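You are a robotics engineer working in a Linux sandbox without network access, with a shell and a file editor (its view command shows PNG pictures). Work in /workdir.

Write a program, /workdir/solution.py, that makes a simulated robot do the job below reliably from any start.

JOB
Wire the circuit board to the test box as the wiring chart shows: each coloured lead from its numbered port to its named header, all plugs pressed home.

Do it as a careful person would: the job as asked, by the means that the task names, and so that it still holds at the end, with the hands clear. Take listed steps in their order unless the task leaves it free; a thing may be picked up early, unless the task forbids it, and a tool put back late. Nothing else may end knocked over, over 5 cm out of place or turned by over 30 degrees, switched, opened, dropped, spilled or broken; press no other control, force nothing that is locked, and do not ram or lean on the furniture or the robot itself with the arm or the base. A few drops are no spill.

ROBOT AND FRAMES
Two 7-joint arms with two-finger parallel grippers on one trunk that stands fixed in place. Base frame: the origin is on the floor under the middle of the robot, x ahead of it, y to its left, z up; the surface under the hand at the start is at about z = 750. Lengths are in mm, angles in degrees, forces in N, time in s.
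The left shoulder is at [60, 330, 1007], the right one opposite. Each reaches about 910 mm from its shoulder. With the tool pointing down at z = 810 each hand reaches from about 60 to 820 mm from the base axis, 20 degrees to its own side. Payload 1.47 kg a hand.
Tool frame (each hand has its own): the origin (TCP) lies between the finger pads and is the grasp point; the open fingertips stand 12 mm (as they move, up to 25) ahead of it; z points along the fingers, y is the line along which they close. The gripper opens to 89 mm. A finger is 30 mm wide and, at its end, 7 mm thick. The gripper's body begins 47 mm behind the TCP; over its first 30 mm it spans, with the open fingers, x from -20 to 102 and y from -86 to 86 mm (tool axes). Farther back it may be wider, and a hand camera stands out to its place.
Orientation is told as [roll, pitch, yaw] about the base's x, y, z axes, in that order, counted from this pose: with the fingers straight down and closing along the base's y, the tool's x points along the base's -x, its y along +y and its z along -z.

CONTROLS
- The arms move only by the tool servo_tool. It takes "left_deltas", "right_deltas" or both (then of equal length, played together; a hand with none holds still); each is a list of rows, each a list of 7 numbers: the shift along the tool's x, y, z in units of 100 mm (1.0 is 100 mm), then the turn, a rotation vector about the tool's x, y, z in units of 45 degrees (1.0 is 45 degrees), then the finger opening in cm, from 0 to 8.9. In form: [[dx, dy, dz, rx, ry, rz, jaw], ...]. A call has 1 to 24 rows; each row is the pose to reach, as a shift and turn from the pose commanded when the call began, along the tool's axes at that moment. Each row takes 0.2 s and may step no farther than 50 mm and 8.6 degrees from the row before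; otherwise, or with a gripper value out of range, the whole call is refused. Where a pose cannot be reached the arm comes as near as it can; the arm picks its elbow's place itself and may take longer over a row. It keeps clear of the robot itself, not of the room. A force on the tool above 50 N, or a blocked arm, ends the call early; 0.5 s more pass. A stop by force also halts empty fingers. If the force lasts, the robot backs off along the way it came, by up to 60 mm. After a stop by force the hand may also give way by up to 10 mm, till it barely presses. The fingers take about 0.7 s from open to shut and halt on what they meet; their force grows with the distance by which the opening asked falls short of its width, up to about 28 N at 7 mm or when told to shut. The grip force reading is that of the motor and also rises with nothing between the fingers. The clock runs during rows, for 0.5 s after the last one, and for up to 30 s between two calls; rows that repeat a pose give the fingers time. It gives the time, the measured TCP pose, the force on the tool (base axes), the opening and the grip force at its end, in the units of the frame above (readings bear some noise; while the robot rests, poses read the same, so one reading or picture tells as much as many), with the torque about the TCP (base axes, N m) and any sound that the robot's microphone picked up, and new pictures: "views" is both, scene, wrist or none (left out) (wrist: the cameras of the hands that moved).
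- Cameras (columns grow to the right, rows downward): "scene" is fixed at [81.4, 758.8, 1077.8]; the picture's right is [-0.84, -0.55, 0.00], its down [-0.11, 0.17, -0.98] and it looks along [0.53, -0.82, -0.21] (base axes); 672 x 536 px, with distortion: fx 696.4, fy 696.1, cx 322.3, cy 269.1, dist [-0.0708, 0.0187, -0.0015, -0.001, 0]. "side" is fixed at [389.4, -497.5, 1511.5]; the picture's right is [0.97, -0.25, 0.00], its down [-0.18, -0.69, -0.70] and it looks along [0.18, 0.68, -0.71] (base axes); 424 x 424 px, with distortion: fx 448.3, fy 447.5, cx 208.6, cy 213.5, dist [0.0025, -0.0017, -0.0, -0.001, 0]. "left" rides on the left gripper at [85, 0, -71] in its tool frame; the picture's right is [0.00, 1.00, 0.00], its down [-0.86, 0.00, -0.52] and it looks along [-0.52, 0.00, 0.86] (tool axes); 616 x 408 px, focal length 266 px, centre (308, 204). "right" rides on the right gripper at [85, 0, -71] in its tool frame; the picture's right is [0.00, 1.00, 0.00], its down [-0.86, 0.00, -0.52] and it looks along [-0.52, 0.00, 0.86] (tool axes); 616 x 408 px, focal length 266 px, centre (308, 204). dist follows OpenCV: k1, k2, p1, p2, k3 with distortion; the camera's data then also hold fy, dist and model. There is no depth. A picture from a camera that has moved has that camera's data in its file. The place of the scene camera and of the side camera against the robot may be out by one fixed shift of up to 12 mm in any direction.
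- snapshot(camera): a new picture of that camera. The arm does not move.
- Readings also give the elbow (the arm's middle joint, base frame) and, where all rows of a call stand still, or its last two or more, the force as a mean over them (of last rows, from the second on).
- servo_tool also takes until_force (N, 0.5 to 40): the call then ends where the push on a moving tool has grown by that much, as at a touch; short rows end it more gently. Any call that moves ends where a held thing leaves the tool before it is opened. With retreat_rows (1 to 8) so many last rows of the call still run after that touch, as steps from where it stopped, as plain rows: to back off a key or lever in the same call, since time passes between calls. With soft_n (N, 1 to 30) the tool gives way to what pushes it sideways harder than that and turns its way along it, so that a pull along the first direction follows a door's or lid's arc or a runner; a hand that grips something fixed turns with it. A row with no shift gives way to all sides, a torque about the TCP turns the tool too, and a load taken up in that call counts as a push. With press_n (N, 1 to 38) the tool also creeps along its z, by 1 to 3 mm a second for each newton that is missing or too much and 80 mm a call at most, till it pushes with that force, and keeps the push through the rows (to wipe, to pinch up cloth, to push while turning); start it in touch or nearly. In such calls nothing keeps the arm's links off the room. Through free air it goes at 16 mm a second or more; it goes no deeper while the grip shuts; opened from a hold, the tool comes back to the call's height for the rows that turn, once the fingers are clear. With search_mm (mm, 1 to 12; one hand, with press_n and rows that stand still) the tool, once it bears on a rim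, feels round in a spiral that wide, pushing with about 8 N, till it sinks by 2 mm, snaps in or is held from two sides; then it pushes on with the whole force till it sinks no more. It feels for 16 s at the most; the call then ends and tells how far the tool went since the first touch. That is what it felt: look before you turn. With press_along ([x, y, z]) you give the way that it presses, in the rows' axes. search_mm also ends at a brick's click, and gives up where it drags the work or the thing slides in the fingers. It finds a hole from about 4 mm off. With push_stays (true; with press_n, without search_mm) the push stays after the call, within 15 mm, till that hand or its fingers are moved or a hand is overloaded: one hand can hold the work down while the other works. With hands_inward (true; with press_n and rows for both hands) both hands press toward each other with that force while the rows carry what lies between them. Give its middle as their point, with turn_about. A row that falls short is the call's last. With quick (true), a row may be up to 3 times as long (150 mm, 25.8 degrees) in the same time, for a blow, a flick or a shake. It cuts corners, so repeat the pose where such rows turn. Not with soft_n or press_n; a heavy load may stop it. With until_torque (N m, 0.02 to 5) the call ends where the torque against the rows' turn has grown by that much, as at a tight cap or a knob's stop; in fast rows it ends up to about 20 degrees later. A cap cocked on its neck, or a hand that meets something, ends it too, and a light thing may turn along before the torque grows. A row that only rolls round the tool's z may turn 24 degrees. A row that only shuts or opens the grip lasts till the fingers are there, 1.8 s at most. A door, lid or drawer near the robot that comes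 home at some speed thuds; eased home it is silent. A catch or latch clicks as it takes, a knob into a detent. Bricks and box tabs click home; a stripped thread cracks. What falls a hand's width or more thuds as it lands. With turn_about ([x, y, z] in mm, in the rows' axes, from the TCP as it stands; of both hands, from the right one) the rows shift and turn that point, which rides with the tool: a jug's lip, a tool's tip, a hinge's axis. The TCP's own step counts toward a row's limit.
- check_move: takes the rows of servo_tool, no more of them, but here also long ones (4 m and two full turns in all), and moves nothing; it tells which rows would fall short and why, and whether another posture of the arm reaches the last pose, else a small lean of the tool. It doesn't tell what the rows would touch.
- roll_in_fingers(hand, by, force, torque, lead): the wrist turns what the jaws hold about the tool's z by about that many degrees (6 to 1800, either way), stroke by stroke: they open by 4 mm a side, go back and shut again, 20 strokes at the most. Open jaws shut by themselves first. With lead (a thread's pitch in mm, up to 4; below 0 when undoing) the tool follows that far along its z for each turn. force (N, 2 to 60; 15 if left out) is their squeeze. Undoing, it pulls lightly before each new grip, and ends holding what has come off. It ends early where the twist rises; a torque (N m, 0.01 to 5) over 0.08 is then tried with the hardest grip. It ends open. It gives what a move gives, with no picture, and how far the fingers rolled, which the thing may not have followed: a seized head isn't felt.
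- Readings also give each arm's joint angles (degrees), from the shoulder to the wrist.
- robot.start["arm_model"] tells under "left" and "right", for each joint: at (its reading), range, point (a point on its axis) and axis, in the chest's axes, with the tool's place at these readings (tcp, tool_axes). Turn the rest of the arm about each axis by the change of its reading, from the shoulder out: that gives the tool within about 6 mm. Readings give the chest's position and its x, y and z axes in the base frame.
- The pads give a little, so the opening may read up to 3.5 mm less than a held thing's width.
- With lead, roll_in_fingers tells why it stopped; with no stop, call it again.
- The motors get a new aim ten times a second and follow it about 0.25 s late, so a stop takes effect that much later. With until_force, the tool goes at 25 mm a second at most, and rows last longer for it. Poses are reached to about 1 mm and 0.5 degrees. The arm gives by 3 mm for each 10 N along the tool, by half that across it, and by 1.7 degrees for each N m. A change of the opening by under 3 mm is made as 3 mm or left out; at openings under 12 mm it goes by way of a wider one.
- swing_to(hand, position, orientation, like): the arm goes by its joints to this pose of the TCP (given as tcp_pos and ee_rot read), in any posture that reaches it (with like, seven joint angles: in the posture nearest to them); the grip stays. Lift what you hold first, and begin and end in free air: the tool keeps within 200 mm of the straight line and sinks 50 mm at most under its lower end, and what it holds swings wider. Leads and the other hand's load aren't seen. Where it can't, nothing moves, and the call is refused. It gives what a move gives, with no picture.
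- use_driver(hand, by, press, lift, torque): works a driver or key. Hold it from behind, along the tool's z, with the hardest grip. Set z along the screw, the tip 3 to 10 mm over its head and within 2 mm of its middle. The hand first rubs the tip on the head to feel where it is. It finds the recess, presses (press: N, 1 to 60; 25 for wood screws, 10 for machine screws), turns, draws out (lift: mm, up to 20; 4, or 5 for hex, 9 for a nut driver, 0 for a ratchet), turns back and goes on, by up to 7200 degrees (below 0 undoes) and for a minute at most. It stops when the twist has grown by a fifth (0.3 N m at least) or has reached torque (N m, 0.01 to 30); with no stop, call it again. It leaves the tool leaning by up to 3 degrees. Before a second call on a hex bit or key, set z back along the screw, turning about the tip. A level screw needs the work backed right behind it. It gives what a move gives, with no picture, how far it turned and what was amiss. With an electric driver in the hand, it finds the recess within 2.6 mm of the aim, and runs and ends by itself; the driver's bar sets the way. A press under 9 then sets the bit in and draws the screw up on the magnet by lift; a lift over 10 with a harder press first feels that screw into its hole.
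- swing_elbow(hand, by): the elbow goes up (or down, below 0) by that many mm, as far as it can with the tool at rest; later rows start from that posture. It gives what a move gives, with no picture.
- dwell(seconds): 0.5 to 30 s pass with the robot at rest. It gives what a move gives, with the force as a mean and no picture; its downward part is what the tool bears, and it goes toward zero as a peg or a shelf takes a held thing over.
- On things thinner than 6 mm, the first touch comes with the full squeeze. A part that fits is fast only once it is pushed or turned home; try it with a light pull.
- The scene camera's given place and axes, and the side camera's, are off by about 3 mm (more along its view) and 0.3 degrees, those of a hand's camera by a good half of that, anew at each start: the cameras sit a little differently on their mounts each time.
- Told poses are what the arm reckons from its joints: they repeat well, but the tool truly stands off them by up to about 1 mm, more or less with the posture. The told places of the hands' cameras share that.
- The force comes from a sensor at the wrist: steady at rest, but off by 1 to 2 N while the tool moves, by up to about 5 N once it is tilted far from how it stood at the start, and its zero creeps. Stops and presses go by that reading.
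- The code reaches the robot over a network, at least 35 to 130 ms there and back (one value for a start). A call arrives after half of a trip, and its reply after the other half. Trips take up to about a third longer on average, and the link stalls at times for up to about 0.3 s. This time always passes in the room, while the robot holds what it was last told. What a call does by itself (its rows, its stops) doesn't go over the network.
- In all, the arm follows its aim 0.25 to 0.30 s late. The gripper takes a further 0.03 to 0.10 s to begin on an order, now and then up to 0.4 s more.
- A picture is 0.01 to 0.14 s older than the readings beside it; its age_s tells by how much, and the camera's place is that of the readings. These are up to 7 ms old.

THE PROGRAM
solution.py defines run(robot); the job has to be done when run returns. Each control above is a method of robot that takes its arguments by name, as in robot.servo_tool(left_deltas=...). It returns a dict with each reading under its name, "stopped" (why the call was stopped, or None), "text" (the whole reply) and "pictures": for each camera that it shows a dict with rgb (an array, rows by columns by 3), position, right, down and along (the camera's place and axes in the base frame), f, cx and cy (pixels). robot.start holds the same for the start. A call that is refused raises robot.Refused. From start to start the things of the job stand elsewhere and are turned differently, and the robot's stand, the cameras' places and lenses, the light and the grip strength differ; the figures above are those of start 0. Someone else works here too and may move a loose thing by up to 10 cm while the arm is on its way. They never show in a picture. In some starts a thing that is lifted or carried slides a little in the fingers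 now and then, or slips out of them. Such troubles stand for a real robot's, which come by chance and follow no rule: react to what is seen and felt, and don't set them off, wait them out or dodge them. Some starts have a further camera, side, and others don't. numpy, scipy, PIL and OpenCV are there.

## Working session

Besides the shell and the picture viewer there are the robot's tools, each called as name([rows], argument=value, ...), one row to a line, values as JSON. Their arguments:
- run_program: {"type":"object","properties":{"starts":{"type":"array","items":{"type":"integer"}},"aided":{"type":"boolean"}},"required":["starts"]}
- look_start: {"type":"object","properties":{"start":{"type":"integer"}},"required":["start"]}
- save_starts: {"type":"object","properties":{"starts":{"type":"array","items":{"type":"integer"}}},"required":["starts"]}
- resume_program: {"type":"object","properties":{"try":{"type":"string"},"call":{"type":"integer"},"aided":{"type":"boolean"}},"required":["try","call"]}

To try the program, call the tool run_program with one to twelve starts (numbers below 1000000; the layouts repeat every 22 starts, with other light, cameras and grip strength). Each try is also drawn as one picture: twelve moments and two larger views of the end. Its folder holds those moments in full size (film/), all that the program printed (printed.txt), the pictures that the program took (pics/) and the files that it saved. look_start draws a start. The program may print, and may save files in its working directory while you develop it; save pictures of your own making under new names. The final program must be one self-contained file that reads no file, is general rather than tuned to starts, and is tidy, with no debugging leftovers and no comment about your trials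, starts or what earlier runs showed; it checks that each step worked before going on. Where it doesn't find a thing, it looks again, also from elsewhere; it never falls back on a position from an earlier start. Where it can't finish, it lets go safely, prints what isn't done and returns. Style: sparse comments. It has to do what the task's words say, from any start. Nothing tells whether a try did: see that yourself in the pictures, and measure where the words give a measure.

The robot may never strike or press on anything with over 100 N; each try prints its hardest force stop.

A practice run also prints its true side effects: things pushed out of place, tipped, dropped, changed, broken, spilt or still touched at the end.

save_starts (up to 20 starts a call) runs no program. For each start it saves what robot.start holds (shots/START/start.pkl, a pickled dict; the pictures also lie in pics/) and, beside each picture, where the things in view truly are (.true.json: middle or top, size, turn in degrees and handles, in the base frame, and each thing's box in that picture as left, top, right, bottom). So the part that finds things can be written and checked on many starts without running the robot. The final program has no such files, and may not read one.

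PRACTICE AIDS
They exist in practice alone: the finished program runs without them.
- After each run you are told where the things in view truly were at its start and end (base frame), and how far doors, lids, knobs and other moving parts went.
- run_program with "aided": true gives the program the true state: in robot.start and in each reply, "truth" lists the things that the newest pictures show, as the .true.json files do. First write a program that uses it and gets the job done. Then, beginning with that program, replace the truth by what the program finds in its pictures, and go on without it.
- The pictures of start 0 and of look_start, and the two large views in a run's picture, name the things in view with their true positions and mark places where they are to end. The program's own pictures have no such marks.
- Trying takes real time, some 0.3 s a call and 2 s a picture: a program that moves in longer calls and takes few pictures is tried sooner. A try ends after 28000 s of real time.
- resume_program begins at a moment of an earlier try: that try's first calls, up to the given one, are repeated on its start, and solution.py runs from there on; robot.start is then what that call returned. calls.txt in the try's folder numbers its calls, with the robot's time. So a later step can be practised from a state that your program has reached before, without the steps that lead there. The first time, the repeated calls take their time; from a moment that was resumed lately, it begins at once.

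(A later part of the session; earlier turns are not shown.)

```bash
cd /workdir && cat src/a_core.py src/c_rig.py
```

```text
"""Wire the board to the test box: find each loose plug, pick it, hand it over if it lies flat, press it home."""
import contextlib
import copy
import functools
import itertools
import math
from dataclasses import dataclass

import cv2
import numpy as np
from scipy import ndimage
from scipy.sparse import csgraph, csr_matrix
from scipy.spatial import cKDTree
from scipy.spatial.transform import Rotation

cv2.setNumThreads(1)

HANDS = ('left', 'right')
OTHER = {'left': 'right', 'right': 'left'}
SIDE = {'left': 1, 'right': -1}
EX, EY, UP = np.eye(3)
DOWN_POSE = np.diag([-1.0, 1.0, -1.0])
CAM_POS = np.array([85.0, 0.0, -71.0])
CAM_AXES = np.array([[0, -0.8562, -0.5167], [1, 0, 0], [0, -0.5167, 0.8562]])
TABLE_Z = 750.0

# The wiring chart: port 1 to 6, in this order.
CHART = (('blue', 'FAN'), ('red', 'POWER'), ('green', 'USB'),
         ('white', 'SERIAL'), ('yellow', 'CPU'), ('orange', 'PANEL'))
COLOURS = tuple(colour for colour, _ in CHART)
WHITE = COLOURS.index('white')
WIDTH = (16.0, 24.0, 16.0, 16.0, 24.0, 16.0)

# A plug's own axes: x through its thickness, y along its width, z towards the nose; origin mid-body.
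THICK, BODY, NOSE, RELIEF, CORD = 12.0, 11.0, 8.0, 7.0, 1.6

# The fixture's own frame: origin on the table under the board's middle, x towards the test box.
HEADERS = {'FAN': (12, 78, 0), 'POWER': (57, -45, 1), 'USB': (-56, -5, 1),
           'SERIAL': (-56, 55, 1), 'CPU': (57, 40, 1), 'PANEL': (-33, -75, 0)}
TABLE_EDGE, CHART_FOOT, CHART_LEAN = -142.0, 226.0, 0.45


@dataclass(eq=False)
class Socket:
    name: str
    colour: int
    mouth: np.ndarray
    wide: np.ndarray
    is_port: bool

    def box(self):
        half = np.where(self.wide[:2] > 0, WIDTH[self.colour] / 2 - 0.7, 5.3)
        return [*(self.mouth[:2] - half), self.mouth[2] - 11, *(self.mouth[:2] + half), self.mouth[2]]


PORTS = [Socket(f'port {c + 1}', c, np.array([164.0, 105 - 42 * c, 56]), EY, True) for c in range(6)]
PINS = [Socket(name, c, np.array([*HEADERS[name][:2], 26.6]), np.eye(3)[HEADERS[name][2]], False)
        for c, (_, name) in enumerate(CHART)]
SOCKETS = PORTS + PINS


def fixture_parts():
    parts = [('plate', [-100, -185, 0, 200, 185, 8]), ('board', [-75, -95, 14, 75, 95, 15.6]),
             ('box', [111.5, -134, 8, 190.5, 134, 45.5]), ('sink', [-26, -35, 15.6, 20, 11, 33]),
             ('label', [-71, -70, 15.6, -56, -35, 15.7])]
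    parts += [('port' if s.is_port else 'header', s.box()) for s in SOCKETS]
    for x, y in itertools.product((-48, -12, 28, 64, 104, 140), (155, -155)):
        half = 13.8 if x < 0 else 9.8
        parts.append(('holder', [x - 7.8, y - half, 8, x + 7.8, y + half, 21]))
    parts += [('can', [-26.3, 25.7, 15.6, -1.7, 32.3, 27]), ('can', [-12.3, -59.3, 15.6, 21.3, -52.7, 27])]
    return [kind for kind, _ in parts], np.array([box for _, box in parts], float).reshape(-1, 2, 3)


PART_KINDS, PART_BOXES = fixture_parts()
CORNERS = np.array(list(itertools.product((0, 1), repeat=3)))


def unit(v):
    v = np.asarray(v, float)
    return v / (np.linalg.norm(v, axis=-1, keepdims=True) + 1e-12)


def norm(v):
    return np.linalg.norm(v, axis=-1)


def spin(rotvec):
    return Rotation.from_rotvec(rotvec).as_matrix()


def turn(axis, degrees):
    return spin(unit(axis) * math.radians(degrees))


def rotvec(R):
    return Rotation.from_matrix(R).as_rotvec()


def between(a, b):
    return np.degrees(np.arccos(np.clip((unit(a) * unit(b)).sum(-1), -1, 1)))


def swing(a, b):
    """The least rotation that takes direction a to direction b."""
    return spin(unit(np.cross(a, b)) * np.radians(between(a, b))[..., None])


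def frame(y, z):
    z = unit(z)
    x = unit(np.cross(y, z))
    return np.stack(np.broadcast_arrays(x, np.cross(z, x), z), -1)


def skew(v):
    return np.cross(np.eye(3), np.asarray(v, float)[..., None, :])


def chain(a, b):
    """Pose b, given in the frame of pose a, in the frame that a is given in."""
    return a[0] + (a[1] @ b[0][..., None])[..., 0], a[1] @ b[1]


def inverse(pose):
    back = np.swapaxes(pose[1], -1, -2)
    return -(back @ pose[0][..., None])[..., 0], back


def carried(points, pose):
    return points @ np.swapaxes(pose[1], -1, -2) + pose[0][..., None, :]


def shifted(pose, offset):
    return pose[0] + pose[1] @ np.asarray(offset, float), pose[1]


def ramp(value):
    return np.clip(value, 0, 1)


def corners(box):
    return np.take_along_axis(np.asarray(box, float), CORNERS, 0)


def tool_pose(yaw, pitch=0.0):
    return turn(UP, yaw) @ turn(EY, pitch) @ DOWN_POSE


def fingertip(opening):
    return math.sqrt(55 ** 2 - (opening / 2 - 8.935) ** 2) - 30.04


def gripper_boxes(opening):
    """Pads, backings, knuckles and links of both fingers, then body, cable box, camera, bracket and wrist."""
    tip, w = fingertip(opening), opening / 2
    finger = [(15, w, w + 7, tip - 38, tip), (8, w + 7, w + 13, tip - 45, tip - 10),
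              (12, w + 1, w + 22, tip - 58, tip - 38), (12, 12, max(58, w + 42), -62, tip - 58)]
    boxes = [[-x, min(s * y0, s * y1), z0, x, max(s * y0, s * y1), z1]
             for x, y0, y1, z0, z1 in finger for s in (1, -1)]
    boxes += [[-30, -50, -150, 30, 50, -47], [-55, -17, -125, -30, 17, -80], [70, -16, -100, 106, 16, -60],
              [30, -8, -125, 75, 8, -85], [-45, -45, -260, 45, 45, -150]]
    return np.array(boxes, float).reshape(-1, 2, 3)


def box_distance(points, boxes):
    """Signed distance from each point to each box (last axis)."""
    gap = np.abs(points[..., None, :] - boxes.mean(1)) - (boxes[:, 1] - boxes[:, 0]) / 2
    return norm(np.maximum(gap, 0)) + np.minimum(gap.max(-1), 0)


def sample(image, uv):
    shape = uv.shape[:-1]
    flat = uv.reshape(-1, 2).astype(np.float32)
    count = len(flat)
    flat = np.concatenate([flat, np.zeros((1024 - count % 1024, 2), np.float32)]).reshape(-1, 1024, 2)
    out = cv2.remap(image, flat, None, cv2.INTER_LINEAR, borderMode=cv2.BORDER_REPLICATE)
    return out.reshape(-1, *image.shape[2:])[:count].reshape(*shape, *image.shape[2:])
HAND_SPHERES = np.array([[0, 0, 0, 28], [0, 0, -60, 55], [0, 0, -115, 55], [0, 0, -170, 52], [88, 0, -82, 32]])


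class Arm:
    """Batched kinematics of one arm in the base frame."""

    def __init__(self, model, chest):
        self.at = np.radians(model['at'])
        self.low, self.high = np.radians(model['range']).T
        self.points = np.array(model['point']) + chest
        self.joints = unit(model['axis'])
        self.tcp = np.array(model['tcp']) + chest
        self.tool = spin(rotvec(np.array(model['tool_axes']).T))
        self.cross = skew(self.joints)

    def forward(self, q):
        R, shift = np.tile(np.eye(3), (len(q), 1, 1)), np.zeros((len(q), 3))
        points, axes = np.empty((2, len(q), 7, 3))
        for j, K in enumerate(self.cross):
            points[:, j], axes[:, j] = R @ self.points[j] + shift, R @ self.joints[j]
            d = (q[:, j] - self.at[j])[:, None, None]
            R = R @ (np.eye(3) + np.sin(d) * K + (1 - np.cos(d)) * (K @ K))
            shift = points[:, j] - R @ self.points[j]
        return R @ self.tcp + shift, R @ self.tool, points, axes

    def solve(self, q, p, R, rounds=14):
        """Joint angles near q for these poses, the last joint left unbounded, and how far they miss (mm)."""
        p, R = np.reshape(p, (-1, 3)), np.reshape(R, (-1, 3, 3))
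        q = np.broadcast_to(q, (len(p), 7)).copy()
        for _ in range(rounds):
            tcp, tool, points, axes = self.forward(q)
            error = np.concatenate([(p - tcp) / 300, rotvec(R @ tool.transpose(0, 2, 1))], 1)
            J = np.concatenate([np.cross(axes, tcp[:, None] - points) / 300, axes], 2)
            step = (J @ np.linalg.solve(J.transpose(0, 2, 1) @ J + 2e-3 * np.eye(6), error[..., None]))[..., 0]
            q += step / np.maximum(1, np.abs(step).max(1, keepdims=True) / 0.5)
            q[:, :6] = np.clip(q[:, :6], self.low[:6], self.high[:6])
        return q, norm(error) * 300


def wrap(angle):
    return (angle + np.pi) % (2 * np.pi) - np.pi


class Rig:
    """The robot, spoken to in the fixture's frame."""

    def __init__(self, robot):
        self.robot = robot
        self.reading = robot.start
        chest = np.array(robot.start['chest position'])
        self.arms = {hand: Arm(robot.start['arm_model'][hand], chest) for hand in HANDS}
        self.jaw = {hand: self.opening(hand) for hand in HANDS}
        self.calibration = Calibration()

    def pose(self, hand):
        return self.calibration.to_fixture(*told_pose(self.reading, hand))

    def opening(self, hand):
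        return self.reading[hand + '_gripper_width']

    def force(self, hand):
        return np.array(self.reading[hand + '_ft_force']) @ self.calibration.axes()

    def angles(self, hand):
        return np.radians(self.reading[hand + '_joint angles'])

    def heard(self, *sounds):
        lines = [line for line in self.reading['text'].splitlines() if line.startswith('heard')]
        return any(sound in line for line in lines for sound in sounds)

    def natural(self, hand, p, R):
        """Joint angles for base-frame poses with the elbow up, and how far they miss."""
        arm, R = self.arms[hand], np.reshape(R, (-1, 3, 3))
        wrist = np.reshape(p, (-1, 3)) - R[:, :, 2] * 200 - arm.points[0]
        seed = np.tile(np.radians([0, 25, 0, 100, 0, 55, 0]), (len(R), 1))
        seed[:, 0] = np.arctan2(wrist[:, 1], wrist[:, 0]) * arm.joints[0, 2]
        tool = arm.forward(seed)[1]
        twist = np.einsum('hi,hij->hj', (swing(R[:, :, 2], tool[:, :, 2]) @ R)[:, :, 0], tool)
        seed[:, 6] = np.arctan2(twist[:, 1], twist[:, 0]) * np.sign(arm.joints[6] @ arm.tool[:, 2])
        q, miss = arm.solve(seed, p, R)
        q[:, 6] = wrap(q[:, 6])
        return q, miss

    def reach_cost(self, hand, p, R):
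        """Zero for comfortable poses, infinite for those out of reach."""
        arm = self.arms[hand]
        q, miss = self.natural(hand, *self.calibration.to_base(p, R))
        room = np.degrees(np.minimum(q - arm.low, arm.high - q))
        stretch = norm(arm.forward(q)[2][:, 5] - arm.points[0])
        cost = np.maximum(0, 1 - room.min(1) / 35) * 4 + np.maximum(0, stretch - 600) / 10
        cost += ramp((25 - np.degrees(q[:, 5])) / 25) * 3
        return np.where((miss < 1) & (room.min(1) > 12) & (stretch < 640) & (q[:, 5] > 0), cost, np.inf)

    def spheres(self, hand, path):
        """Per pose, the middles of spheres that cover the hand and forearm."""
        p, R = map(np.array, zip(*path))
        arm = self.arms[hand]
        joints = self.calibration.to_fixture(arm.forward(self.natural(hand, *self.calibration.to_base(p, R))[0])[2])[0]
        forearm = np.linspace(joints[:, 5], joints[:, 3], 5, axis=1)
        return np.concatenate([carried(HAND_SPHERES[:, :3], (p, R)), forearm], 1)

    def in_turn(self, paths):
        """The same paths, one of them put off for as long as it takes to keep the arms apart."""
        paths = {hand: [self.pose(hand)] + path for hand, path in paths.items()}
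        left, right = (self.spheres(hand, paths[hand]) for hand in HANDS)
        radii = np.r_[HAND_SPHERES[:, 3], [60] * 5]
        gaps = (norm(left[:, None, :, None] - right[:, None]) - radii - radii[:, None]).min((2, 3))
        wanted = min(30, gaps[0, 0], gaps[-1, -1]) - 3

        def rating(wait):
            rows = np.arange(sum(gaps.shape))
            gap = gaps[np.clip(rows - max(wait, 0), 0, len(left) - 1), np.clip(rows + min(wait, 0), 0, len(right) - 1)]
            return max(wanted - gap.min(), 0), abs(wait)

        wait = min(range(-len(left), len(right) + 1), key=rating)
        if wait or rating(wait)[0]: log('in turn', wait, rating(0)[0], rating(wait)[0])  # dev
        return {hand: path[:1] * max(wait * SIDE[hand], 0) + path[1:] for hand, path in paths.items()}

    def is_twisted(self, hand):
        """Whether an arm that reaches well forward has wound its shoulder or wrist round."""
        q = np.degrees(self.angles(hand))
        return q[1] < 0 or q[5] < 0 or np.abs(q[[0, 2, 4]]).max() > 100

    def untwist(self, hand, pose):
        """Go to this pose by the joints, into the arm's plain posture."""
        p, R = self.calibration.to_base(*pose)
        angles = Rotation.from_matrix(R @ DOWN_POSE).as_euler('xyz', degrees=True)
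        self.reading = self.robot.swing_to(hand=hand, position=p.tolist(), orientation=angles.tolist(),
                                           like=np.degrees(self.natural(hand, p, R)[0][0]).tolist())

    def route(self, hand, stops, step=45.0, degrees=8.0):
        """Rows through the stops, rolling the way that the last joint allows."""
        p0, R0 = self.pose(hand)
        arm, q, path = self.arms[hand], self.angles(hand), []
        for p1, R1 in stops:
            lean = rotvec(swing(R0[:, 2], R1[:, 2]))
            short = rotvec((spin(lean) @ R0).T @ R1)[2]
            for roll in (short, short - math.copysign(2 * np.pi, short)):
                count = math.ceil(max(norm(p1 - p0) / step, np.degrees(np.hypot(norm(lean), roll)) / degrees, 1))
                leg = [(p0 + (p1 - p0) * t, spin(lean * t) @ R0 @ spin(UP * roll * t))
                       for t in np.linspace(0, 1, count + 1)[1:]]
                end = q
                for pose in leg[::-4][::-1]:
                    end = arm.solve(end, *self.calibration.to_base(*pose), rounds=4)[0][0]
                if abs(end[6]) < np.pi + 0.1:
                    break
            path += leg
            p0, R0, q = p1, R1, end
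        return path

    def rows(self, hand, path):
        p0, R0 = self.pose(hand)
        return [[*map(float, np.r_[(p - p0) @ R0 / 100, np.degrees(rotvec(R0.T @ R)) / 45]),
                 float(min(self.jaw[hand], 89) / 10)] for p, R in path]

    def play(self, paths, hold=0, look=False, **options):
        """Run the hands' paths together; gives why the arms stopped early, or None."""
        count = max(map(len, paths.values())) + hold
        paths = {hand: path + path[-1:] * (count - len(path)) for hand, path in paths.items()}
        for first in range(0, count, 24):
            deltas = {hand + '_deltas': self.rows(hand, path[first:first + 24]) for hand, path in paths.items()}
            if look and first + 24 >= count:
                options['views'] = 'wrist'
            self.reading = self.robot.servo_tool(**deltas, **options)
            if self.reading['stopped']:
                return self.reading['stopped']
            if first + 24 < count and any(norm(self.pose(hand)[0] - path[first + 23][0]) > 4
                                          for hand, path in paths.items()):
                return 'fell short'
        return None

    def move(self, hand, *stops, jaw=None, step=45.0, degrees=8.0, **options):
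        if jaw is not None:
            self.jaw[hand] = jaw
        return self.play({hand: self.route(hand, stops or [self.pose(hand)], step, degrees)}, **options)

    def bear(self, hand, R, force):
        """Shift the yielding arm's aim so that the force on the tool comes near the given one."""
        p = self.pose(hand)[0]
        stiff = unit(self.calibration.to_fixture(self.arms[hand].points[0])[0] - p)
        excess = self.force(hand) - force
        step = 0.68 * excess - 0.42 * stiff * (stiff @ excess)
        return self.move(hand, (p + step / max(1, norm(step) / 14), R), step=5, hold=1)

    def view(self, hand):
        if hand not in self.reading['pictures']:
            return View(self.robot.snapshot(camera=hand)['pictures'][hand], hand, self.reading)
        return View(self.reading['pictures'][hand], hand, self.reading)


def camera_at(position, R):
    return np.array(position, float) - R @ CAM_POS, R
```

```bash
cd /workdir && cat src/f_plan.py | head -290
```

```text
TIP, PAD = 24.9, 15.0
HALF_TURN = np.diag([-1.0, -1.0, 1.0])
CORD_LENGTH, CORD_REACH = 340.0, 275.0
PAD_OUTLINE = np.array([[x, 0, z] for x in np.arange(-PAD, PAD + 1, 2) for z in (TIP, TIP - 60)]
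                       + [[x, 0, TIP - back] for x in (-PAD, PAD) for back in np.arange(2, 60, 2)])


class Grips:
    """Poses of the shut tool in a plug's frame, with the pad area on the body and the length left free at each end."""

    def __init__(self, colour, pos, axes):
        self.colour, self.pos, self.axes = colour, np.reshape(pos, (-1, 3)), np.reshape(axes, (-1, 3, 3))
        wide = np.abs(self.axes[:, 1, 1]) > 0.707
        self.width = np.where(wide, WIDTH[colour], THICK)
        side, half = np.where(wide[:, None], EX, EY), np.where(wide, THICK, WIDTH[colour])[:, None] / 2
        self.area, self.rear, self.front = np.concatenate(
            [self.contact(*(a[k:k + 300] for a in (self.pos, self.axes, side, half))) for k in range(0, len(self), 300)], 1)

    @staticmethod
    def contact(pos, axes, side, half):
        u, v = (a.ravel() for a in np.meshgrid(np.linspace(-1, 1, 13)[1::2], np.linspace(-1, 1, 23)[1::2]))
        local = (side[:, None] * (half * u)[..., None] + UP * BODY * v[:, None] - pos[:, None]) @ axes
        covered = ramp((PAD - np.abs(local[..., 0])) / 2 + 0.5) * ramp((TIP - local[..., 2]) / 2 + 0.5)
        outline = carried(PAD_OUTLINE, (pos, axes))
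        near = np.abs((outline * side[:, None]).sum(-1)) < half + 8
        return (covered.mean(1) * 4 * half[:, 0] * BODY, np.where(near, outline[..., 2], 99).min(1) + BODY,
                BODY - np.where(near, outline[..., 2], -99).max(1))

    @property
    def pose(self):
        return self.pos, self.axes

    def __len__(self):
        return len(self.pos)

    def __getitem__(self, index):
        part = copy.copy(self)
        index = np.atleast_1d(index)
        for name in ('pos', 'axes', 'width', 'area', 'rear', 'front'):
            setattr(part, name, getattr(self, name)[index])
        return part

    def both_ways(self):
        """Each grip twice, the second time with the camera on the other side."""
        part = self[np.repeat(np.arange(len(self)), 2)]
        part.axes[1::2] = part.axes[1::2] @ HALF_TURN
        return part

    def single(self):
        return self.pos[0], self.axes[0]

    def angle(self):
        return between(self.axes[:, :, 2], UP)


@functools.cache
def grip_table(colour, axis):
    """All useful grips that close along this axis of a plug, and the number of each one's direction."""
    y = np.eye(3)[axis]
    direction, shift, depth = (a.ravel() for a in np.meshgrid(np.arange(36), np.arange(-24, 25, 2),
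                                                              np.arange(-6, 12.1, 1.5)))
    axes = spin(y * np.radians(direction * 10)[:, None]) @ frame(y, UP)
    pos = axes[:, :, 0] * shift[:, None] + axes[:, :, 2] * (depth - TIP)[:, None]
    grips = Grips(colour, pos, axes)
    return grips[grips.area >= 45], direction[grips.area >= 45]


@functools.cache
def finger_cloud(width, opening):
    """The space that the fingertips sweep while they close."""
    ys = np.linspace(width / 2 + 1, opening / 2 + 7, 4)
    end = [[x, y, TIP] for x in np.linspace(-PAD, PAD, 7) for y in ys]
    sides = [[x, y, TIP - back] for x, y in itertools.product((-PAD, 0, PAD), ys[[0, -1]]) for back in (5, 10, 17, 26, 36)]
    backing = [[x, ys[-1] + 6, TIP - back] for x in (-8, 8) for back in (10, 20, 32)]
    points = np.array(end + sides + backing)
    return np.concatenate([points, points * [1, -1, 1]])


@functools.cache
def hand_cloud(opening):
    points = np.concatenate([skin(box, 16) for box in gripper_boxes(opening)[4:]])
    return points[points[:, 2] > -200]


def finger_cost(terrain, pose, width, opening):
    room = terrain.room(carried(finger_cloud(width, opening), pose), (1, 2, 3))
    return np.where(room[:, 0] < 0.9, np.inf, (room[:, 1:] < 0.9) @ [1.0, 0.5] + ramp(1.8 - room[:, 0]) * 0.4)


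def cords_within(cords, pose, opening):
    """How many cord points the hand behind the pads would have to push aside."""
    boxes = gripper_boxes(opening)[4:]
    boxes = np.array([[boxes[:4, 0].min(0), boxes[:4, 1].max(0)], *boxes[4:8]]) + [[-4], [4]]
    local = carried(cords[::2], inverse(pose))[..., None, :]
    return ((local > boxes[:, 0]) & (local < boxes[:, 1])).all(-1).any(-1).sum(-1) * 2


def hand_cost(terrain, cords, pose, opening):
    room = terrain.room(carried(hand_cloud(opening), pose), (4,))[:, 0]
    return np.where(room < 5, np.inf, ramp((20 - room) / 15) + np.sqrt(cords_within(cords, pose, opening)) * 0.15)


def tangle_cost(cords, foreign, plug, pose, width, opening):
    """The cost of cords under the fingers, between pad and plug, or caught between the fingers."""
    local = carried(cords, inverse(pose))
    x, y, z = np.abs(local[..., 0]), np.abs(local[..., 1]), local[..., 2]
    swept = ramp((PAD + 2.8 - x) / 2) * ramp((TIP + 2.6 - z) / 2.5) * (z > -45)
    under = ramp((y - opening / 2 + 2.2) / 1.5) * ramp((opening / 2 + 9.5 - y) / 2)
    beside = ramp((y - width / 2 + 1.5) / 1.5) * ramp((opening / 2 + 0.5 - y) / 1.5)
    touching = ramp((12 - plug.distance(cords)) / 5)
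    topples = ~foreign * ramp((TIP + 4 - z) / 10) * ramp(plug.axes[2, 2] ** 2 * 2 - 0.6)
    return (swept * (under * (0.15 + 0.25 * touching + 0.7 * topples) + beside * (0.1 + 0.9 * touching)
                     + (y < width / 2) * foreign * 0.25)).sum(-1)


def least_of_each(cost, groups):
    order = np.argsort(cost)
    order = order[np.isfinite(cost[order])]
    return order[np.unique(groups[order], return_index=True)[1]]


def trace(cord, start):
    """Per cord point: how far along from start it lies, and the cord's direction there (zero where unclear)."""
    points = np.concatenate([[start], cord])
    gaps = norm(points[:, None] - points)
    before = csgraph.dijkstra(gaps ** 2, indices=0, return_predecessors=True)[1]
    steps = np.zeros_like(gaps)
    steps[before[1:], np.arange(1, len(points))] = gaps[before[1:], np.arange(1, len(points))]
    along = csgraph.dijkstra(steps, indices=0)[1:] * 0.92
    tangents = np.zeros_like(cord)
    for k, near in enumerate(gaps[1:, 1:] < 10):
        if near.sum() >= 4:
            centred = cord[near] - cord[near].mean(0)
            spread, axes = np.linalg.eigh(centred.T @ centred)
            if spread[2] > 4 * spread[1]:
                tangents[k] = axes[:, 2] * (1 if centred @ axes[:, 2] @ along[near] > 0 else -1)
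    return along, tangents


def open_ground():
    """Places on the bench, each with a cost for what rises round it and for nearness to the table's edge."""
    places = lattice([[-75, -290, 0], [150, 290, 0]], 15)[::2]
    around = GROUND.at(places[:, None] + lattice([[-32, -32, 0], [32, 32, 0]], 8)[::2], 3)
    places[:, 2] = GROUND.at(places, 3)
    rough = np.sqrt(np.abs(around - places[:, 2:]).mean(1))
    return places, rough * 1.5 + ramp((-30 - places[:, 0]) / 45) + ramp((places[:, 0] - 90) / 60) + ramp((np.abs(places[:, 1]) - 240) / 50)


OPEN_GROUND = open_ground()
APPROACHES = [(0, 0)] + [(25, yaw) for yaw in range(0, 360, 60)] + [(45, yaw) for yaw in (135, 180, 225)]


@dataclass
class Seat:
    cost: float
    plug: Plug = None


@dataclass
class Pick:
    cost: float
    hand: str
    plug: Plug
    grip: Grips
    opening: float
    way: str

    @property
    def pose(self):
        return chain(self.plug.pose, self.grip.single())


@dataclass
class Tug:
    cost: float
    hand: str
    plug: Plug
    grip: Grips
    pose: tuple


@dataclass
class Handover:
    cost: float
    grip: Grips
    plug: tuple
    entry: np.ndarray


class Planner:
    """Chooses grips, handovers and sockets for one scene."""
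    TAKE_OPENING, CORD_OPENING = 50, 18

    def __init__(self, rig, scene, setbacks):
        self.rig, self.scene, self.setbacks = rig, scene, setbacks
        self.sites, self.ready = {}, {}

    def free_sockets(self, colour):
        taken = [plug.socket for plug in self.scene.lead(colour)]
        return [socket for socket in (PINS[colour], PORTS[colour]) if socket not in taken]

    def partner(self, plug):
        return next((other for other in self.scene.lead(plug.colour) if other is not plug), None)

    def anchor(self, plug):
        """Where the plug's cord leads."""
        other = self.partner(plug)
        return other.along(-BODY - RELIEF) if other else np.array([100.0, 0, 40])

    def is_tied(self, plug):
        other = self.partner(plug)
        return bool(other and other.socket)

    def site(self, socket, plug):
        """The terrain and cords round a socket once this plug is lifted, and the cost of what lies on it."""
        if self.sites.get(socket, [None])[0] is not plug:
            terrain = self.scene.terrain(socket.mouth, plug)
            cords, colours = self.scene.cords_near(socket.mouth, 220)
            cords = cords[colours != socket.colour]
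            target = seated_plug(socket)
            local = (cords - socket.mouth) @ target.axes
            over = (np.abs(local[:, :2]) < body_half(socket.colour)[:2] + 1.5).all(1) & (local[:, 2] < 2)
            cost = min(5, (over * np.where(local[:, 2] > -14, 1.0, 0.15)).sum() * 0.9)
            if terrain.at(carried(skin(plug_boxes(socket.colour)[0], 3), target.pose), 1).max() > socket.mouth[2] + 1:
                cost = np.inf
            self.sites = {s: site for s, site in self.sites.items() if site[0] is plug}
            self.sites[socket] = plug, terrain, cords, cost + 1.5 * socket.is_port
        return self.sites[socket][1:]

    def seat_cost(self, hand, plug, grips, target, hang, least_area=70):
        """Per grip, the cost of bringing the plug to the target; hang is where the cord leaves the hand (tool axes)."""
        terrain, cords, cost = self.site(target.socket, plug)
        cost = cost + slip_cost(grips.area) + (grips.angle() / 30) ** 2
        cost[(grips.area < least_area) | (grips.angle() > 62)] = np.inf
        p, R = chain(target.pose, grips.pose)
        for width in np.unique(grips.width):
            ok = np.isfinite(cost) & (grips.width == width)
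            if ok.any():
                cost[ok] += finger_cost(terrain, (p[ok], R[ok]), width, width + 7)
                cost[ok] += hand_cost(terrain, cords, (p[ok], R[ok]), width + 7)
        ok = np.isfinite(cost)
        if ok.any():
            cost[ok] += np.maximum(*(self.rig.reach_cost(hand, p[ok] + UP * lift, R[ok]) for lift in (0, 70)))
        onward = (self.anchor(plug) - target.pos) * [1, 1, 0]
        taut = 0.4 + self.is_tied(plug) * ramp((norm(onward) - 170) / 60)
        return cost + taut * (1 - (R @ np.broadcast_to(hang, p.shape)[..., None])[..., 0] @ unit(onward))

    def seats(self, hand, plug, grips, hang):
        """The best way to seat the plug from each grip."""
        best = [Seat(np.inf) for _ in range(len(grips))]
        for socket, side in itertools.product(self.free_sockets(plug.colour), (1, -1)):
            target = seated_plug(socket, side)
            cost = self.seat_cost(hand, plug, grips, target, hang)
            best = [Seat(c, target) if c < seat.cost else seat for c, seat in zip(cost, best)]
        return best

    def hang(self, plug, R):
        """The side on which the cord will leave a hand that takes the plug where it lies."""
        cord = self.scene.cords[plug.colour] - plug.along(-BODY - RELIEF)
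        return unit(cord[norm(cord) < 55].sum(0) @ R * [1, 1, 0]) * EX

    def readiness(self, hand, plug):
        """The cost of seating this plug from the best grip that a handover can give."""
        axes = spin(EY * np.radians(np.arange(-30, 31, 10))[:, None])
        grips = Grips(plug.colour, -axes[:, :, 2] * TIP, axes)
        return min(seat.cost for seat in self.seats(hand, plug, grips, -EX))

    def grasps(self, plug):
        """Per direction and kind, the grip that takes the plug best where it lies; with openings and costs."""
        terrain = self.scene.terrain(plug.pos, plug)
        cords, colours = self.scene.cords_near(plug.pos, 60)
        found = []
        for axis in (0, 1):
            grips, direction = grip_table(plug.colour, axis)
            p, R = chain(plug.pose, grips.pose)
            ends = carried(np.array([[x, y * grips.width[0] / 2, TIP] for x in (-PAD, 0, PAD) for y in (-1.5, 1.5)]), (p, R))
            ok = (between(R[:, :, 2], -UP) < 56) & (terrain.room(ends, (0,))[:, 0] > 0.9)
            if not ok.any():
                continue
            grips, direction, pose = grips[ok], direction[ok], (p[ok], R[ok])
            width = grips.width[0]
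            openings = width + np.array([5, 8, 13])
            costs = np.array([finger_cost(terrain, pose, width, opening) + tight
                              + tangle_cost(cords, colours != plug.colour, plug, pose, width, opening)
                              for opening, tight in zip(openings, (1.2, 0.3, 0))])
            cost = costs.min(0) + (between(pose[1][:, :, 2], -UP) / 35) ** 2 + ramp((105 - grips.area) / 60) ** 2 * 2.5
            kinds = slip_cost(grips.area) + ramp(6 - grips.front), spare_cost(grips.rear), spare_cost(grips.front + 2)
            chosen = np.unique(np.concatenate([least_of_each(cost + kind, direction) for kind in kinds]))
            found += [(grips[k], openings[costs[:, k].argmin()], cost[k]) for k in chosen]
        if not found:
```

```bash
cd /workdir && cat src/f_plan.py | tail -n +291
```

```text
            return None
        grips = Grips(plug.colour, [grip.pos for grip, _, _ in found], [grip.axes for grip, _, _ in found]).both_ways()
        openings, cost = np.repeat([row[1:] for row in found], 2, 0).T
        p, R = chain(plug.pose, grips.pose)
        cords = self.scene.cords_near(plug.pos, 220)[0]
        for opening in np.unique(openings):
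            ok = openings == opening
            cost[ok] += hand_cost(terrain, cords, (p[ok], R[ok]), opening)
        ok = np.isfinite(cost)
        return (grips[ok], openings[ok], cost[ok]) if ok.any() else None

    def ways(self, hand, plug, grips, hang):
        """Per way of going on from these grips, its costs."""
        for h in HANDS:
            if (h, plug) not in self.ready:
                self.ready[h, plug] = self.readiness(h, plug)
        return {'direct': np.array([seat.cost for seat in self.seats(hand, plug, grips, hang)]),
                'pass': self.ready[OTHER[hand], plug] + 1.2 + spare_cost(grips.rear)
                + 1.5 * (grips.axes[:, 2, 0] < -0.3) + (grips.width == THICK),
                'pass twice': self.ready[hand, plug] + 4.5 + spare_cost(grips.front + 2),
                'shift': np.full(len(grips), 11.0)}

    def reach_cost(self, hand, p, R):
        return np.maximum(*(self.rig.reach_cost(hand, p - R[:, :, 2] * back, R) for back in (0, 70)))

    def picks(self, plug):
        """Ways to pick this plug, each with the cost of getting it seated."""
        found = self.grasps(plug)
        if not found:
            return []
        grips, openings, cost = found
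        p, R = chain(plug.pose, grips.pose)
        cost = cost + ramp((plug.doubt - 0.75) * 5) * 2 + ramp((0.7 - plug.fit) * 4) * 2
        cost += self.setbacks.cost(plug, p, R)
        picks = []
        for hand in HANDS:
            reach = self.reach_cost(hand, p, R)
            for way, onward in self.ways(hand, plug, grips, self.hang(plug, R)).items():
                total = cost + reach + onward
                k = total.argmin()
                if np.isfinite(total[k]):
                    picks.append(Pick(total[k], hand, plug, grips[k], openings[k], way))
        return sorted(picks, key=lambda pick: pick.cost)

    def tugs(self, colour, plug):
        """Ways to draw a plug that is out of reach, or out of sight (None), into the open by its cord."""
        cord = self.scene.cords[colour]
        if len(cord) < 5:
            return []
        known = plug or next(iter(self.scene.lead(colour)), None)
        start = known.along(-BODY - RELIEF) if known else cord[norm(cord - cord.mean(0)).argmax()]
        along, tangents = trace(cord, start)
        left, tangents = (along, -tangents) if plug else (np.maximum(CORD_LENGTH - along, 30), tangents)
        own = np.where((norm(tangents) > 0) & (along > 12), np.abs(left - 30) / 35, np.inf)
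        rows = []
        for k, (tilt, yaw), depth in itertools.product(np.argsort(own)[:40], APPROACHES, (0.4, 4, 9)):
            z = turn(UP, yaw) @ turn(EY, tilt) @ -UP
            if np.isfinite(own[k]) and abs(z @ tangents[k]) < 0.8:
                R = frame(np.cross(z, tangents[k]), z)
                rows += [(k, cord[k] + z * (depth - TIP), R @ flip, own[k] + (tilt / 35) ** 2)
                         for flip in (np.eye(3), HALF_TURN)]
        if not rows:
            return []
        spots, p, R, cost = (np.array(column) for column in zip(*rows))
        terrain = Terrain(self.scene.plugs, p.mean(0), 330)
        cords, colours = self.scene.cords_near(p.mean(0), 300)
        cost += finger_cost(terrain, (p, R), 2 * CORD, self.CORD_OPENING)
        order = np.argsort(cost)[:min(240, np.isfinite(cost).sum())]
        if not len(order):
            return []
        spots, p, R, cost = spots[order], p[order], R[order], cost[order]
        local = carried(cords, inverse((p, R)))
        inside = ramp((TIP + 1 - local[..., 2]) / 4) * (np.abs(local[..., 0]) < PAD) * (local[..., 2] > -40)
        held = (inside * (np.abs(local[..., 1]) < 5) * (colours == colour)).sum(1)
        caught = (inside * (np.abs(local[..., 1]) < self.CORD_OPENING / 2 + 8) * (colours != colour)).sum(1)
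        cost += 3 * ramp(1 - held / 5) + np.minimum(caught, 6) * 0.7 + hand_cost(terrain, cords, (p, R), self.CORD_OPENING)
        target = plug or Plug(colour, cord[along.argmax()], np.eye(3))
        cost += self.setbacks.cost(target, p, R) + (9.0 if plug else 14.0)
        picks = []
        for hand in HANDS:
            total = cost + self.reach_cost(hand, p, R)
            k = total.argmin()
            if np.isfinite(total[k]):
                tangent = tangents[spots[k]]
                end = cord[spots[k]] + tangent * (min(left[spots[k]], 70) + BODY + RELIEF), frame(R[k][:, 1], tangent)
                picks.append(Tug(total[k], hand, target, Grips(colour, *chain(inverse(end), (p[k], R[k]))), (p[k], R[k])))
        return picks

    def best(self):
        """The most promising next step, or None."""
        options = []
        for colour in range(6):
            lead = self.scene.lead(colour)
            for plug in lead:
                if not plug.socket:
                    picks = self.picks(plug)
                    options += picks if picks and picks[0].cost < 10 else picks + self.tugs(colour, plug)
            if len(lead) < 2:
                options += self.tugs(colour, None)
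        self.options = options  # dev
        return min(options, key=self.urgency, default=None)

    def urgency(self, option):
        """Its cost, less for a plug that lies where finished leads will arch over it."""
        shut_in = ramp((170 - abs(option.plug.pos[1])) / 60) * self.is_tied(option.plug)
        return option.cost + (3.0 if self.is_tied(option.plug) else 0.0) - shut_in * min(3.0, option.cost * 0.35)

    def laying(self, hand, plug, grip):
        """The tool pose that lays a held plug on free ground, its nose away from its cord's other end."""
        anchor, here = self.anchor(plug), self.rig.pose(hand)
        places, cost = OPEN_GROUND
        others = [cord for c, cord in enumerate(self.scene.cords) if c != plug.colour]
        others += [other.solid()[::150] for other in self.scene.plugs if other is not plug]
        crowd = cKDTree(np.concatenate(others)[:, :2]).query_ball_point(places[:, :2], 45, return_length=True)
        stretch = norm(places - anchor)
        cost = (cost + np.sqrt(crowd) * 0.7 + norm(places - here[0]) / 200 + ramp((60 - norm(places - plug.pos)) / 20) * 3
                + np.maximum(stretch - 235, 0) / (10 if self.is_tied(plug) else 60) + np.maximum(170 - stretch, 0) / 60)
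        R = np.array([tool_pose(yaw) @ turn(EY, pitch) for yaw in range(0, 360, 20) for pitch in (-40, -20, 0, 20, 40)])
        offset, axes = chain((np.zeros(3), R), inverse(grip.single()))
        lowest = np.concatenate([carried(np.concatenate([corners(box) for box in plug_boxes(plug.colour)]), (offset, axes)),
                                 carried(finger_cloud(grip.width[0], grip.width[0] + 14), (np.zeros(3), R))], 1)[..., 2].min(1)
        turn_cost = (axes[:, 2, 2] ** 2 * 2 + (between(R[:, :, 2], -UP) / 50) ** 2 + norm(rotvec(R @ here[1].T)) * 0.4)
        best, least = None, np.inf
        for k in np.argsort(cost)[:200:4]:
            if cost[k] < least:
                p = places[k] - offset * [1, 1, 0]
                p[:, 2] = np.maximum(places[k, 2], GROUND.at(p, 4)) + 4 - lowest
                total = cost[k] + turn_cost + 1 - axes[:, :2, 2] @ unit((places[k] - anchor)[:2])
                total += hand_cost(GROUND, np.zeros((0, 3)), (p, R), 40) + self.rig.reach_cost(hand, p, R)
                if total.min() < least:
                    best, least = (p[total.argmin()], R[total.argmin()]), total.min()
        return best

    def takes(self, held, to_seat):
        """Grips that the other hand can take beside the one held, each with an offset to come in from and a cost."""
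        giver = [carried(cloud, held.single()) for cloud in
                 (np.concatenate([skin(box, 3) for box in gripper_boxes(held.width[0])[:2]]), hand_cloud(held.width[0]))]
        pads = giver[0][norm(giver[0]) < 42]
        found = []
        for axis in (0, 1):
            grips, direction = grip_table(held.colour, axis)
            wanted = grips.angle() < 42 if to_seat else (grips.angle() > 85) & (grips.rear > 11)
            ok = wanted & (between(grips.axes[:, :, 2], held.axes[0, :, 2]) > 55) & (grips.area > 60)
            ok &= np.abs((grips.pos * grips.axes[:, :, 0]).sum(1)) < (9 if to_seat else 25)
            grips, direction = grips[ok], direction[ok]
            if not len(grips):
                continue
            swept = np.array([[[-PAD, grips.width[0] / 2, -40], [PAD, self.TAKE_OPENING / 2 + 7, TIP]]])
            gap = np.full(len(grips), np.inf)
            for some in np.array_split(pads, 12):
                local = carried(some, inverse(grips.pose))
                local[..., 1] = np.abs(local[..., 1])
                gap = np.minimum(gap, box_distance(local, swept)[..., 0].min(1))
            tight = np.where(gap < 1.5, np.inf, ramp(2.6 - gap))
            cost = tight - grips.area / 60
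            cost += np.abs((grips.pos * grips.axes[:, :, 0]).sum(1)) / 30 if to_seat else spare_cost(grips.rear)
            for k in least_of_each(cost, direction):
                for grip in (grips[k].both_ways()[way] for way in (0, 1)):
                    entries = [entry for entry in ([30, 0, -3], [-30, 0, -3], [0, 0, -30])
                               if self.passes(giver, grip.single(), np.array(entry))]
                    found += [(grip, np.array(entry, float), tight[k]) for entry in entries]
        return found

    def passes(self, giver, pose, entry):
        boxes = gripper_boxes(self.TAKE_OPENING)
        for offset in (entry * 0, entry * 0.3, entry * 0.6, entry, entry - UP * 35):
            back = inverse(shifted(pose, offset))
            if box_distance(carried(giver[0][::3], back), boxes[:2]).min() < 0.5:
                return False
            if box_distance(carried(giver[1], back), boxes).min() < 8:
                return False
        return True

    def handover(self, hand, plug, held, to_seat):
        """Where and how the other hand takes the plug over."""
        taker = OTHER[hand]
        takes = self.takes(held, to_seat)
        if not takes:
            return None
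        grips, entries, cost = zip(*takes)
        grips, entries = Grips(plug.colour, [grip.pos for grip in grips], [grip.axes for grip in grips]), np.array(entries)
        cost = np.array(cost) + (entries[:, 0] == 0) * 1.5 + (entries[:, 0] < 0) * 0.8
        goal = self.rig.pose(hand)[0]
        if to_seat:
            seats = self.seats(taker, plug, grips, -EX * np.sign(entries[:, :1]))
            cost += [seat.cost for seat in seats]
            goal = (seats[cost.argmin()].plug or plug).pos
        else:
            cost += ramp((105 - grips.area) / 60) ** 2 * 2.5 + spare_cost(grips.rear)
        options = [self.meeting(hand, plug, held, grips[k], entries[k], goal, cost[k])
                   for k in np.argsort(cost)[:4] if cost[k] < cost.min() + 3]
        return min(filter(None, options), key=lambda option: option.cost, default=None)

    def meeting(self, hand, plug, held, grip, entry, goal, cost):
        """The plug's pose in the air that suits both arms and lets the cord hang clear of the taking fingers."""
        anchor, here = self.anchor(plug), self.rig.pose(hand)[0]
        places = lattice([[-100, -250, 150], [150, 250, 250]], 50)
        cords = np.concatenate([np.zeros((1, 3))] + [c for k, c in enumerate(self.scene.cords) if k != plug.colour])
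        crowd = cKDTree(cords).query_ball_point(places, 75, return_length=True)
        fixed = self.is_tied(plug)
        stretch = norm(places - anchor)
        place_cost = ((norm(places - here) + norm(places - goal)) / 300 + np.sqrt(crowd) * 0.3
                      + np.maximum(stretch - 200, 0) / (20 if fixed else 80) + ramp(-places[:, 0] / 100) * 0.6)
        place_cost[(stretch > 265) & fixed] = np.inf
        across = unit(grip.axes[0, :, 2] - held.axes[0, :, 2]) * SIDE[hand]
        local = frame(np.cross(across, held.axes[0, :, 2] + held.axes[0, :, 0] * 0.01), across)
        heading = -math.degrees(self.rig.calibration.state[15])
        turns = np.array([turn(UP, heading + yaw) @ turn(EX, tilt) @ turn(EY, roll) @ frame(EX, EY) @ local.T
                          for yaw in range(-75, 76, 15) for tilt in (-20, 0, 20) for roll in range(0, 360, 30)])
        tools = {hand: turns @ held.axes[0], OTHER[hand]: turns @ grip.axes[0]}
        tilts = np.array([between(R[:, :, 2], -UP) for R in tools.values()])
        turn_cost = np.where(tilts.max(0) > 100, np.inf, ((tilts / 60) ** 2).sum(0))
        turn_cost += ((turns @ across) @ self.rig.calibration.axes()[0]) ** 2
        turn_cost += norm(rotvec(tools[hand] @ self.rig.pose(hand)[1].T)) * 0.15
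        best = None
        for count, k in enumerate(np.argsort(place_cost)[:120]):
            if not np.isfinite(place_cost[k]) or (best and (count > 12 or cost + place_cost[k] + 1 > best.cost)):
                break
            hang = (0.7 * unit(anchor - places[k]) - UP) @ tools[OTHER[hand]]
            total = cost + place_cost[k] + turn_cost + 1.5 * (1 + unit(hang[:, :2]) @ unit(entry[:2]))
            some = np.argsort(total)[:40]
            total = total[some]
            for h, g in ((hand, held), (OTHER[hand], grip)):
                pose = chain((places[k], turns[some]), g.single())
                total += self.rig.reach_cost(h, *pose)
                total += np.where(GROUND.room(carried(hand_cloud(30), pose), (4,))[:, 0] < 40, np.inf, 0)
            if total.min() < (best.cost if best else np.inf):
                best = Handover(total.min(), grip, (places[k], turns[some[total.argmin()]]), entry)
        return best


def slip_cost(area):
    """The cost of pressing a plug home with only this much pad on it."""
    return ramp((125 - area) / 45) ** 2 * 2.5 + ramp((230 - area) / 130) * 0.8


def spare_cost(length):
    """The cost of leaving only this much of the body to the other hand."""
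    return np.where(length < 10, np.inf, np.maximum(13.5 - length, 0) ** 2 * 0.25)


class Setbacks:
    """Picks that came to nothing, so that others are preferred."""

    def __init__(self):
        self.picks = []

    def cost(self, plug, p, R):
        cost = np.zeros(len(p))
        for pick in self.picks:
            if pick.plug.colour == plug.colour:
                same = norm(pick.plug.pos - plug.pos) < 12
                alike = (norm(p - pick.pose[0]) < 9) & (np.abs(R[:, :, 1] @ pick.pose[1][:, 1]) > 0.9)
                cost += 0.5 + same * (1.5 + 2.5 * alike)
        return cost
```

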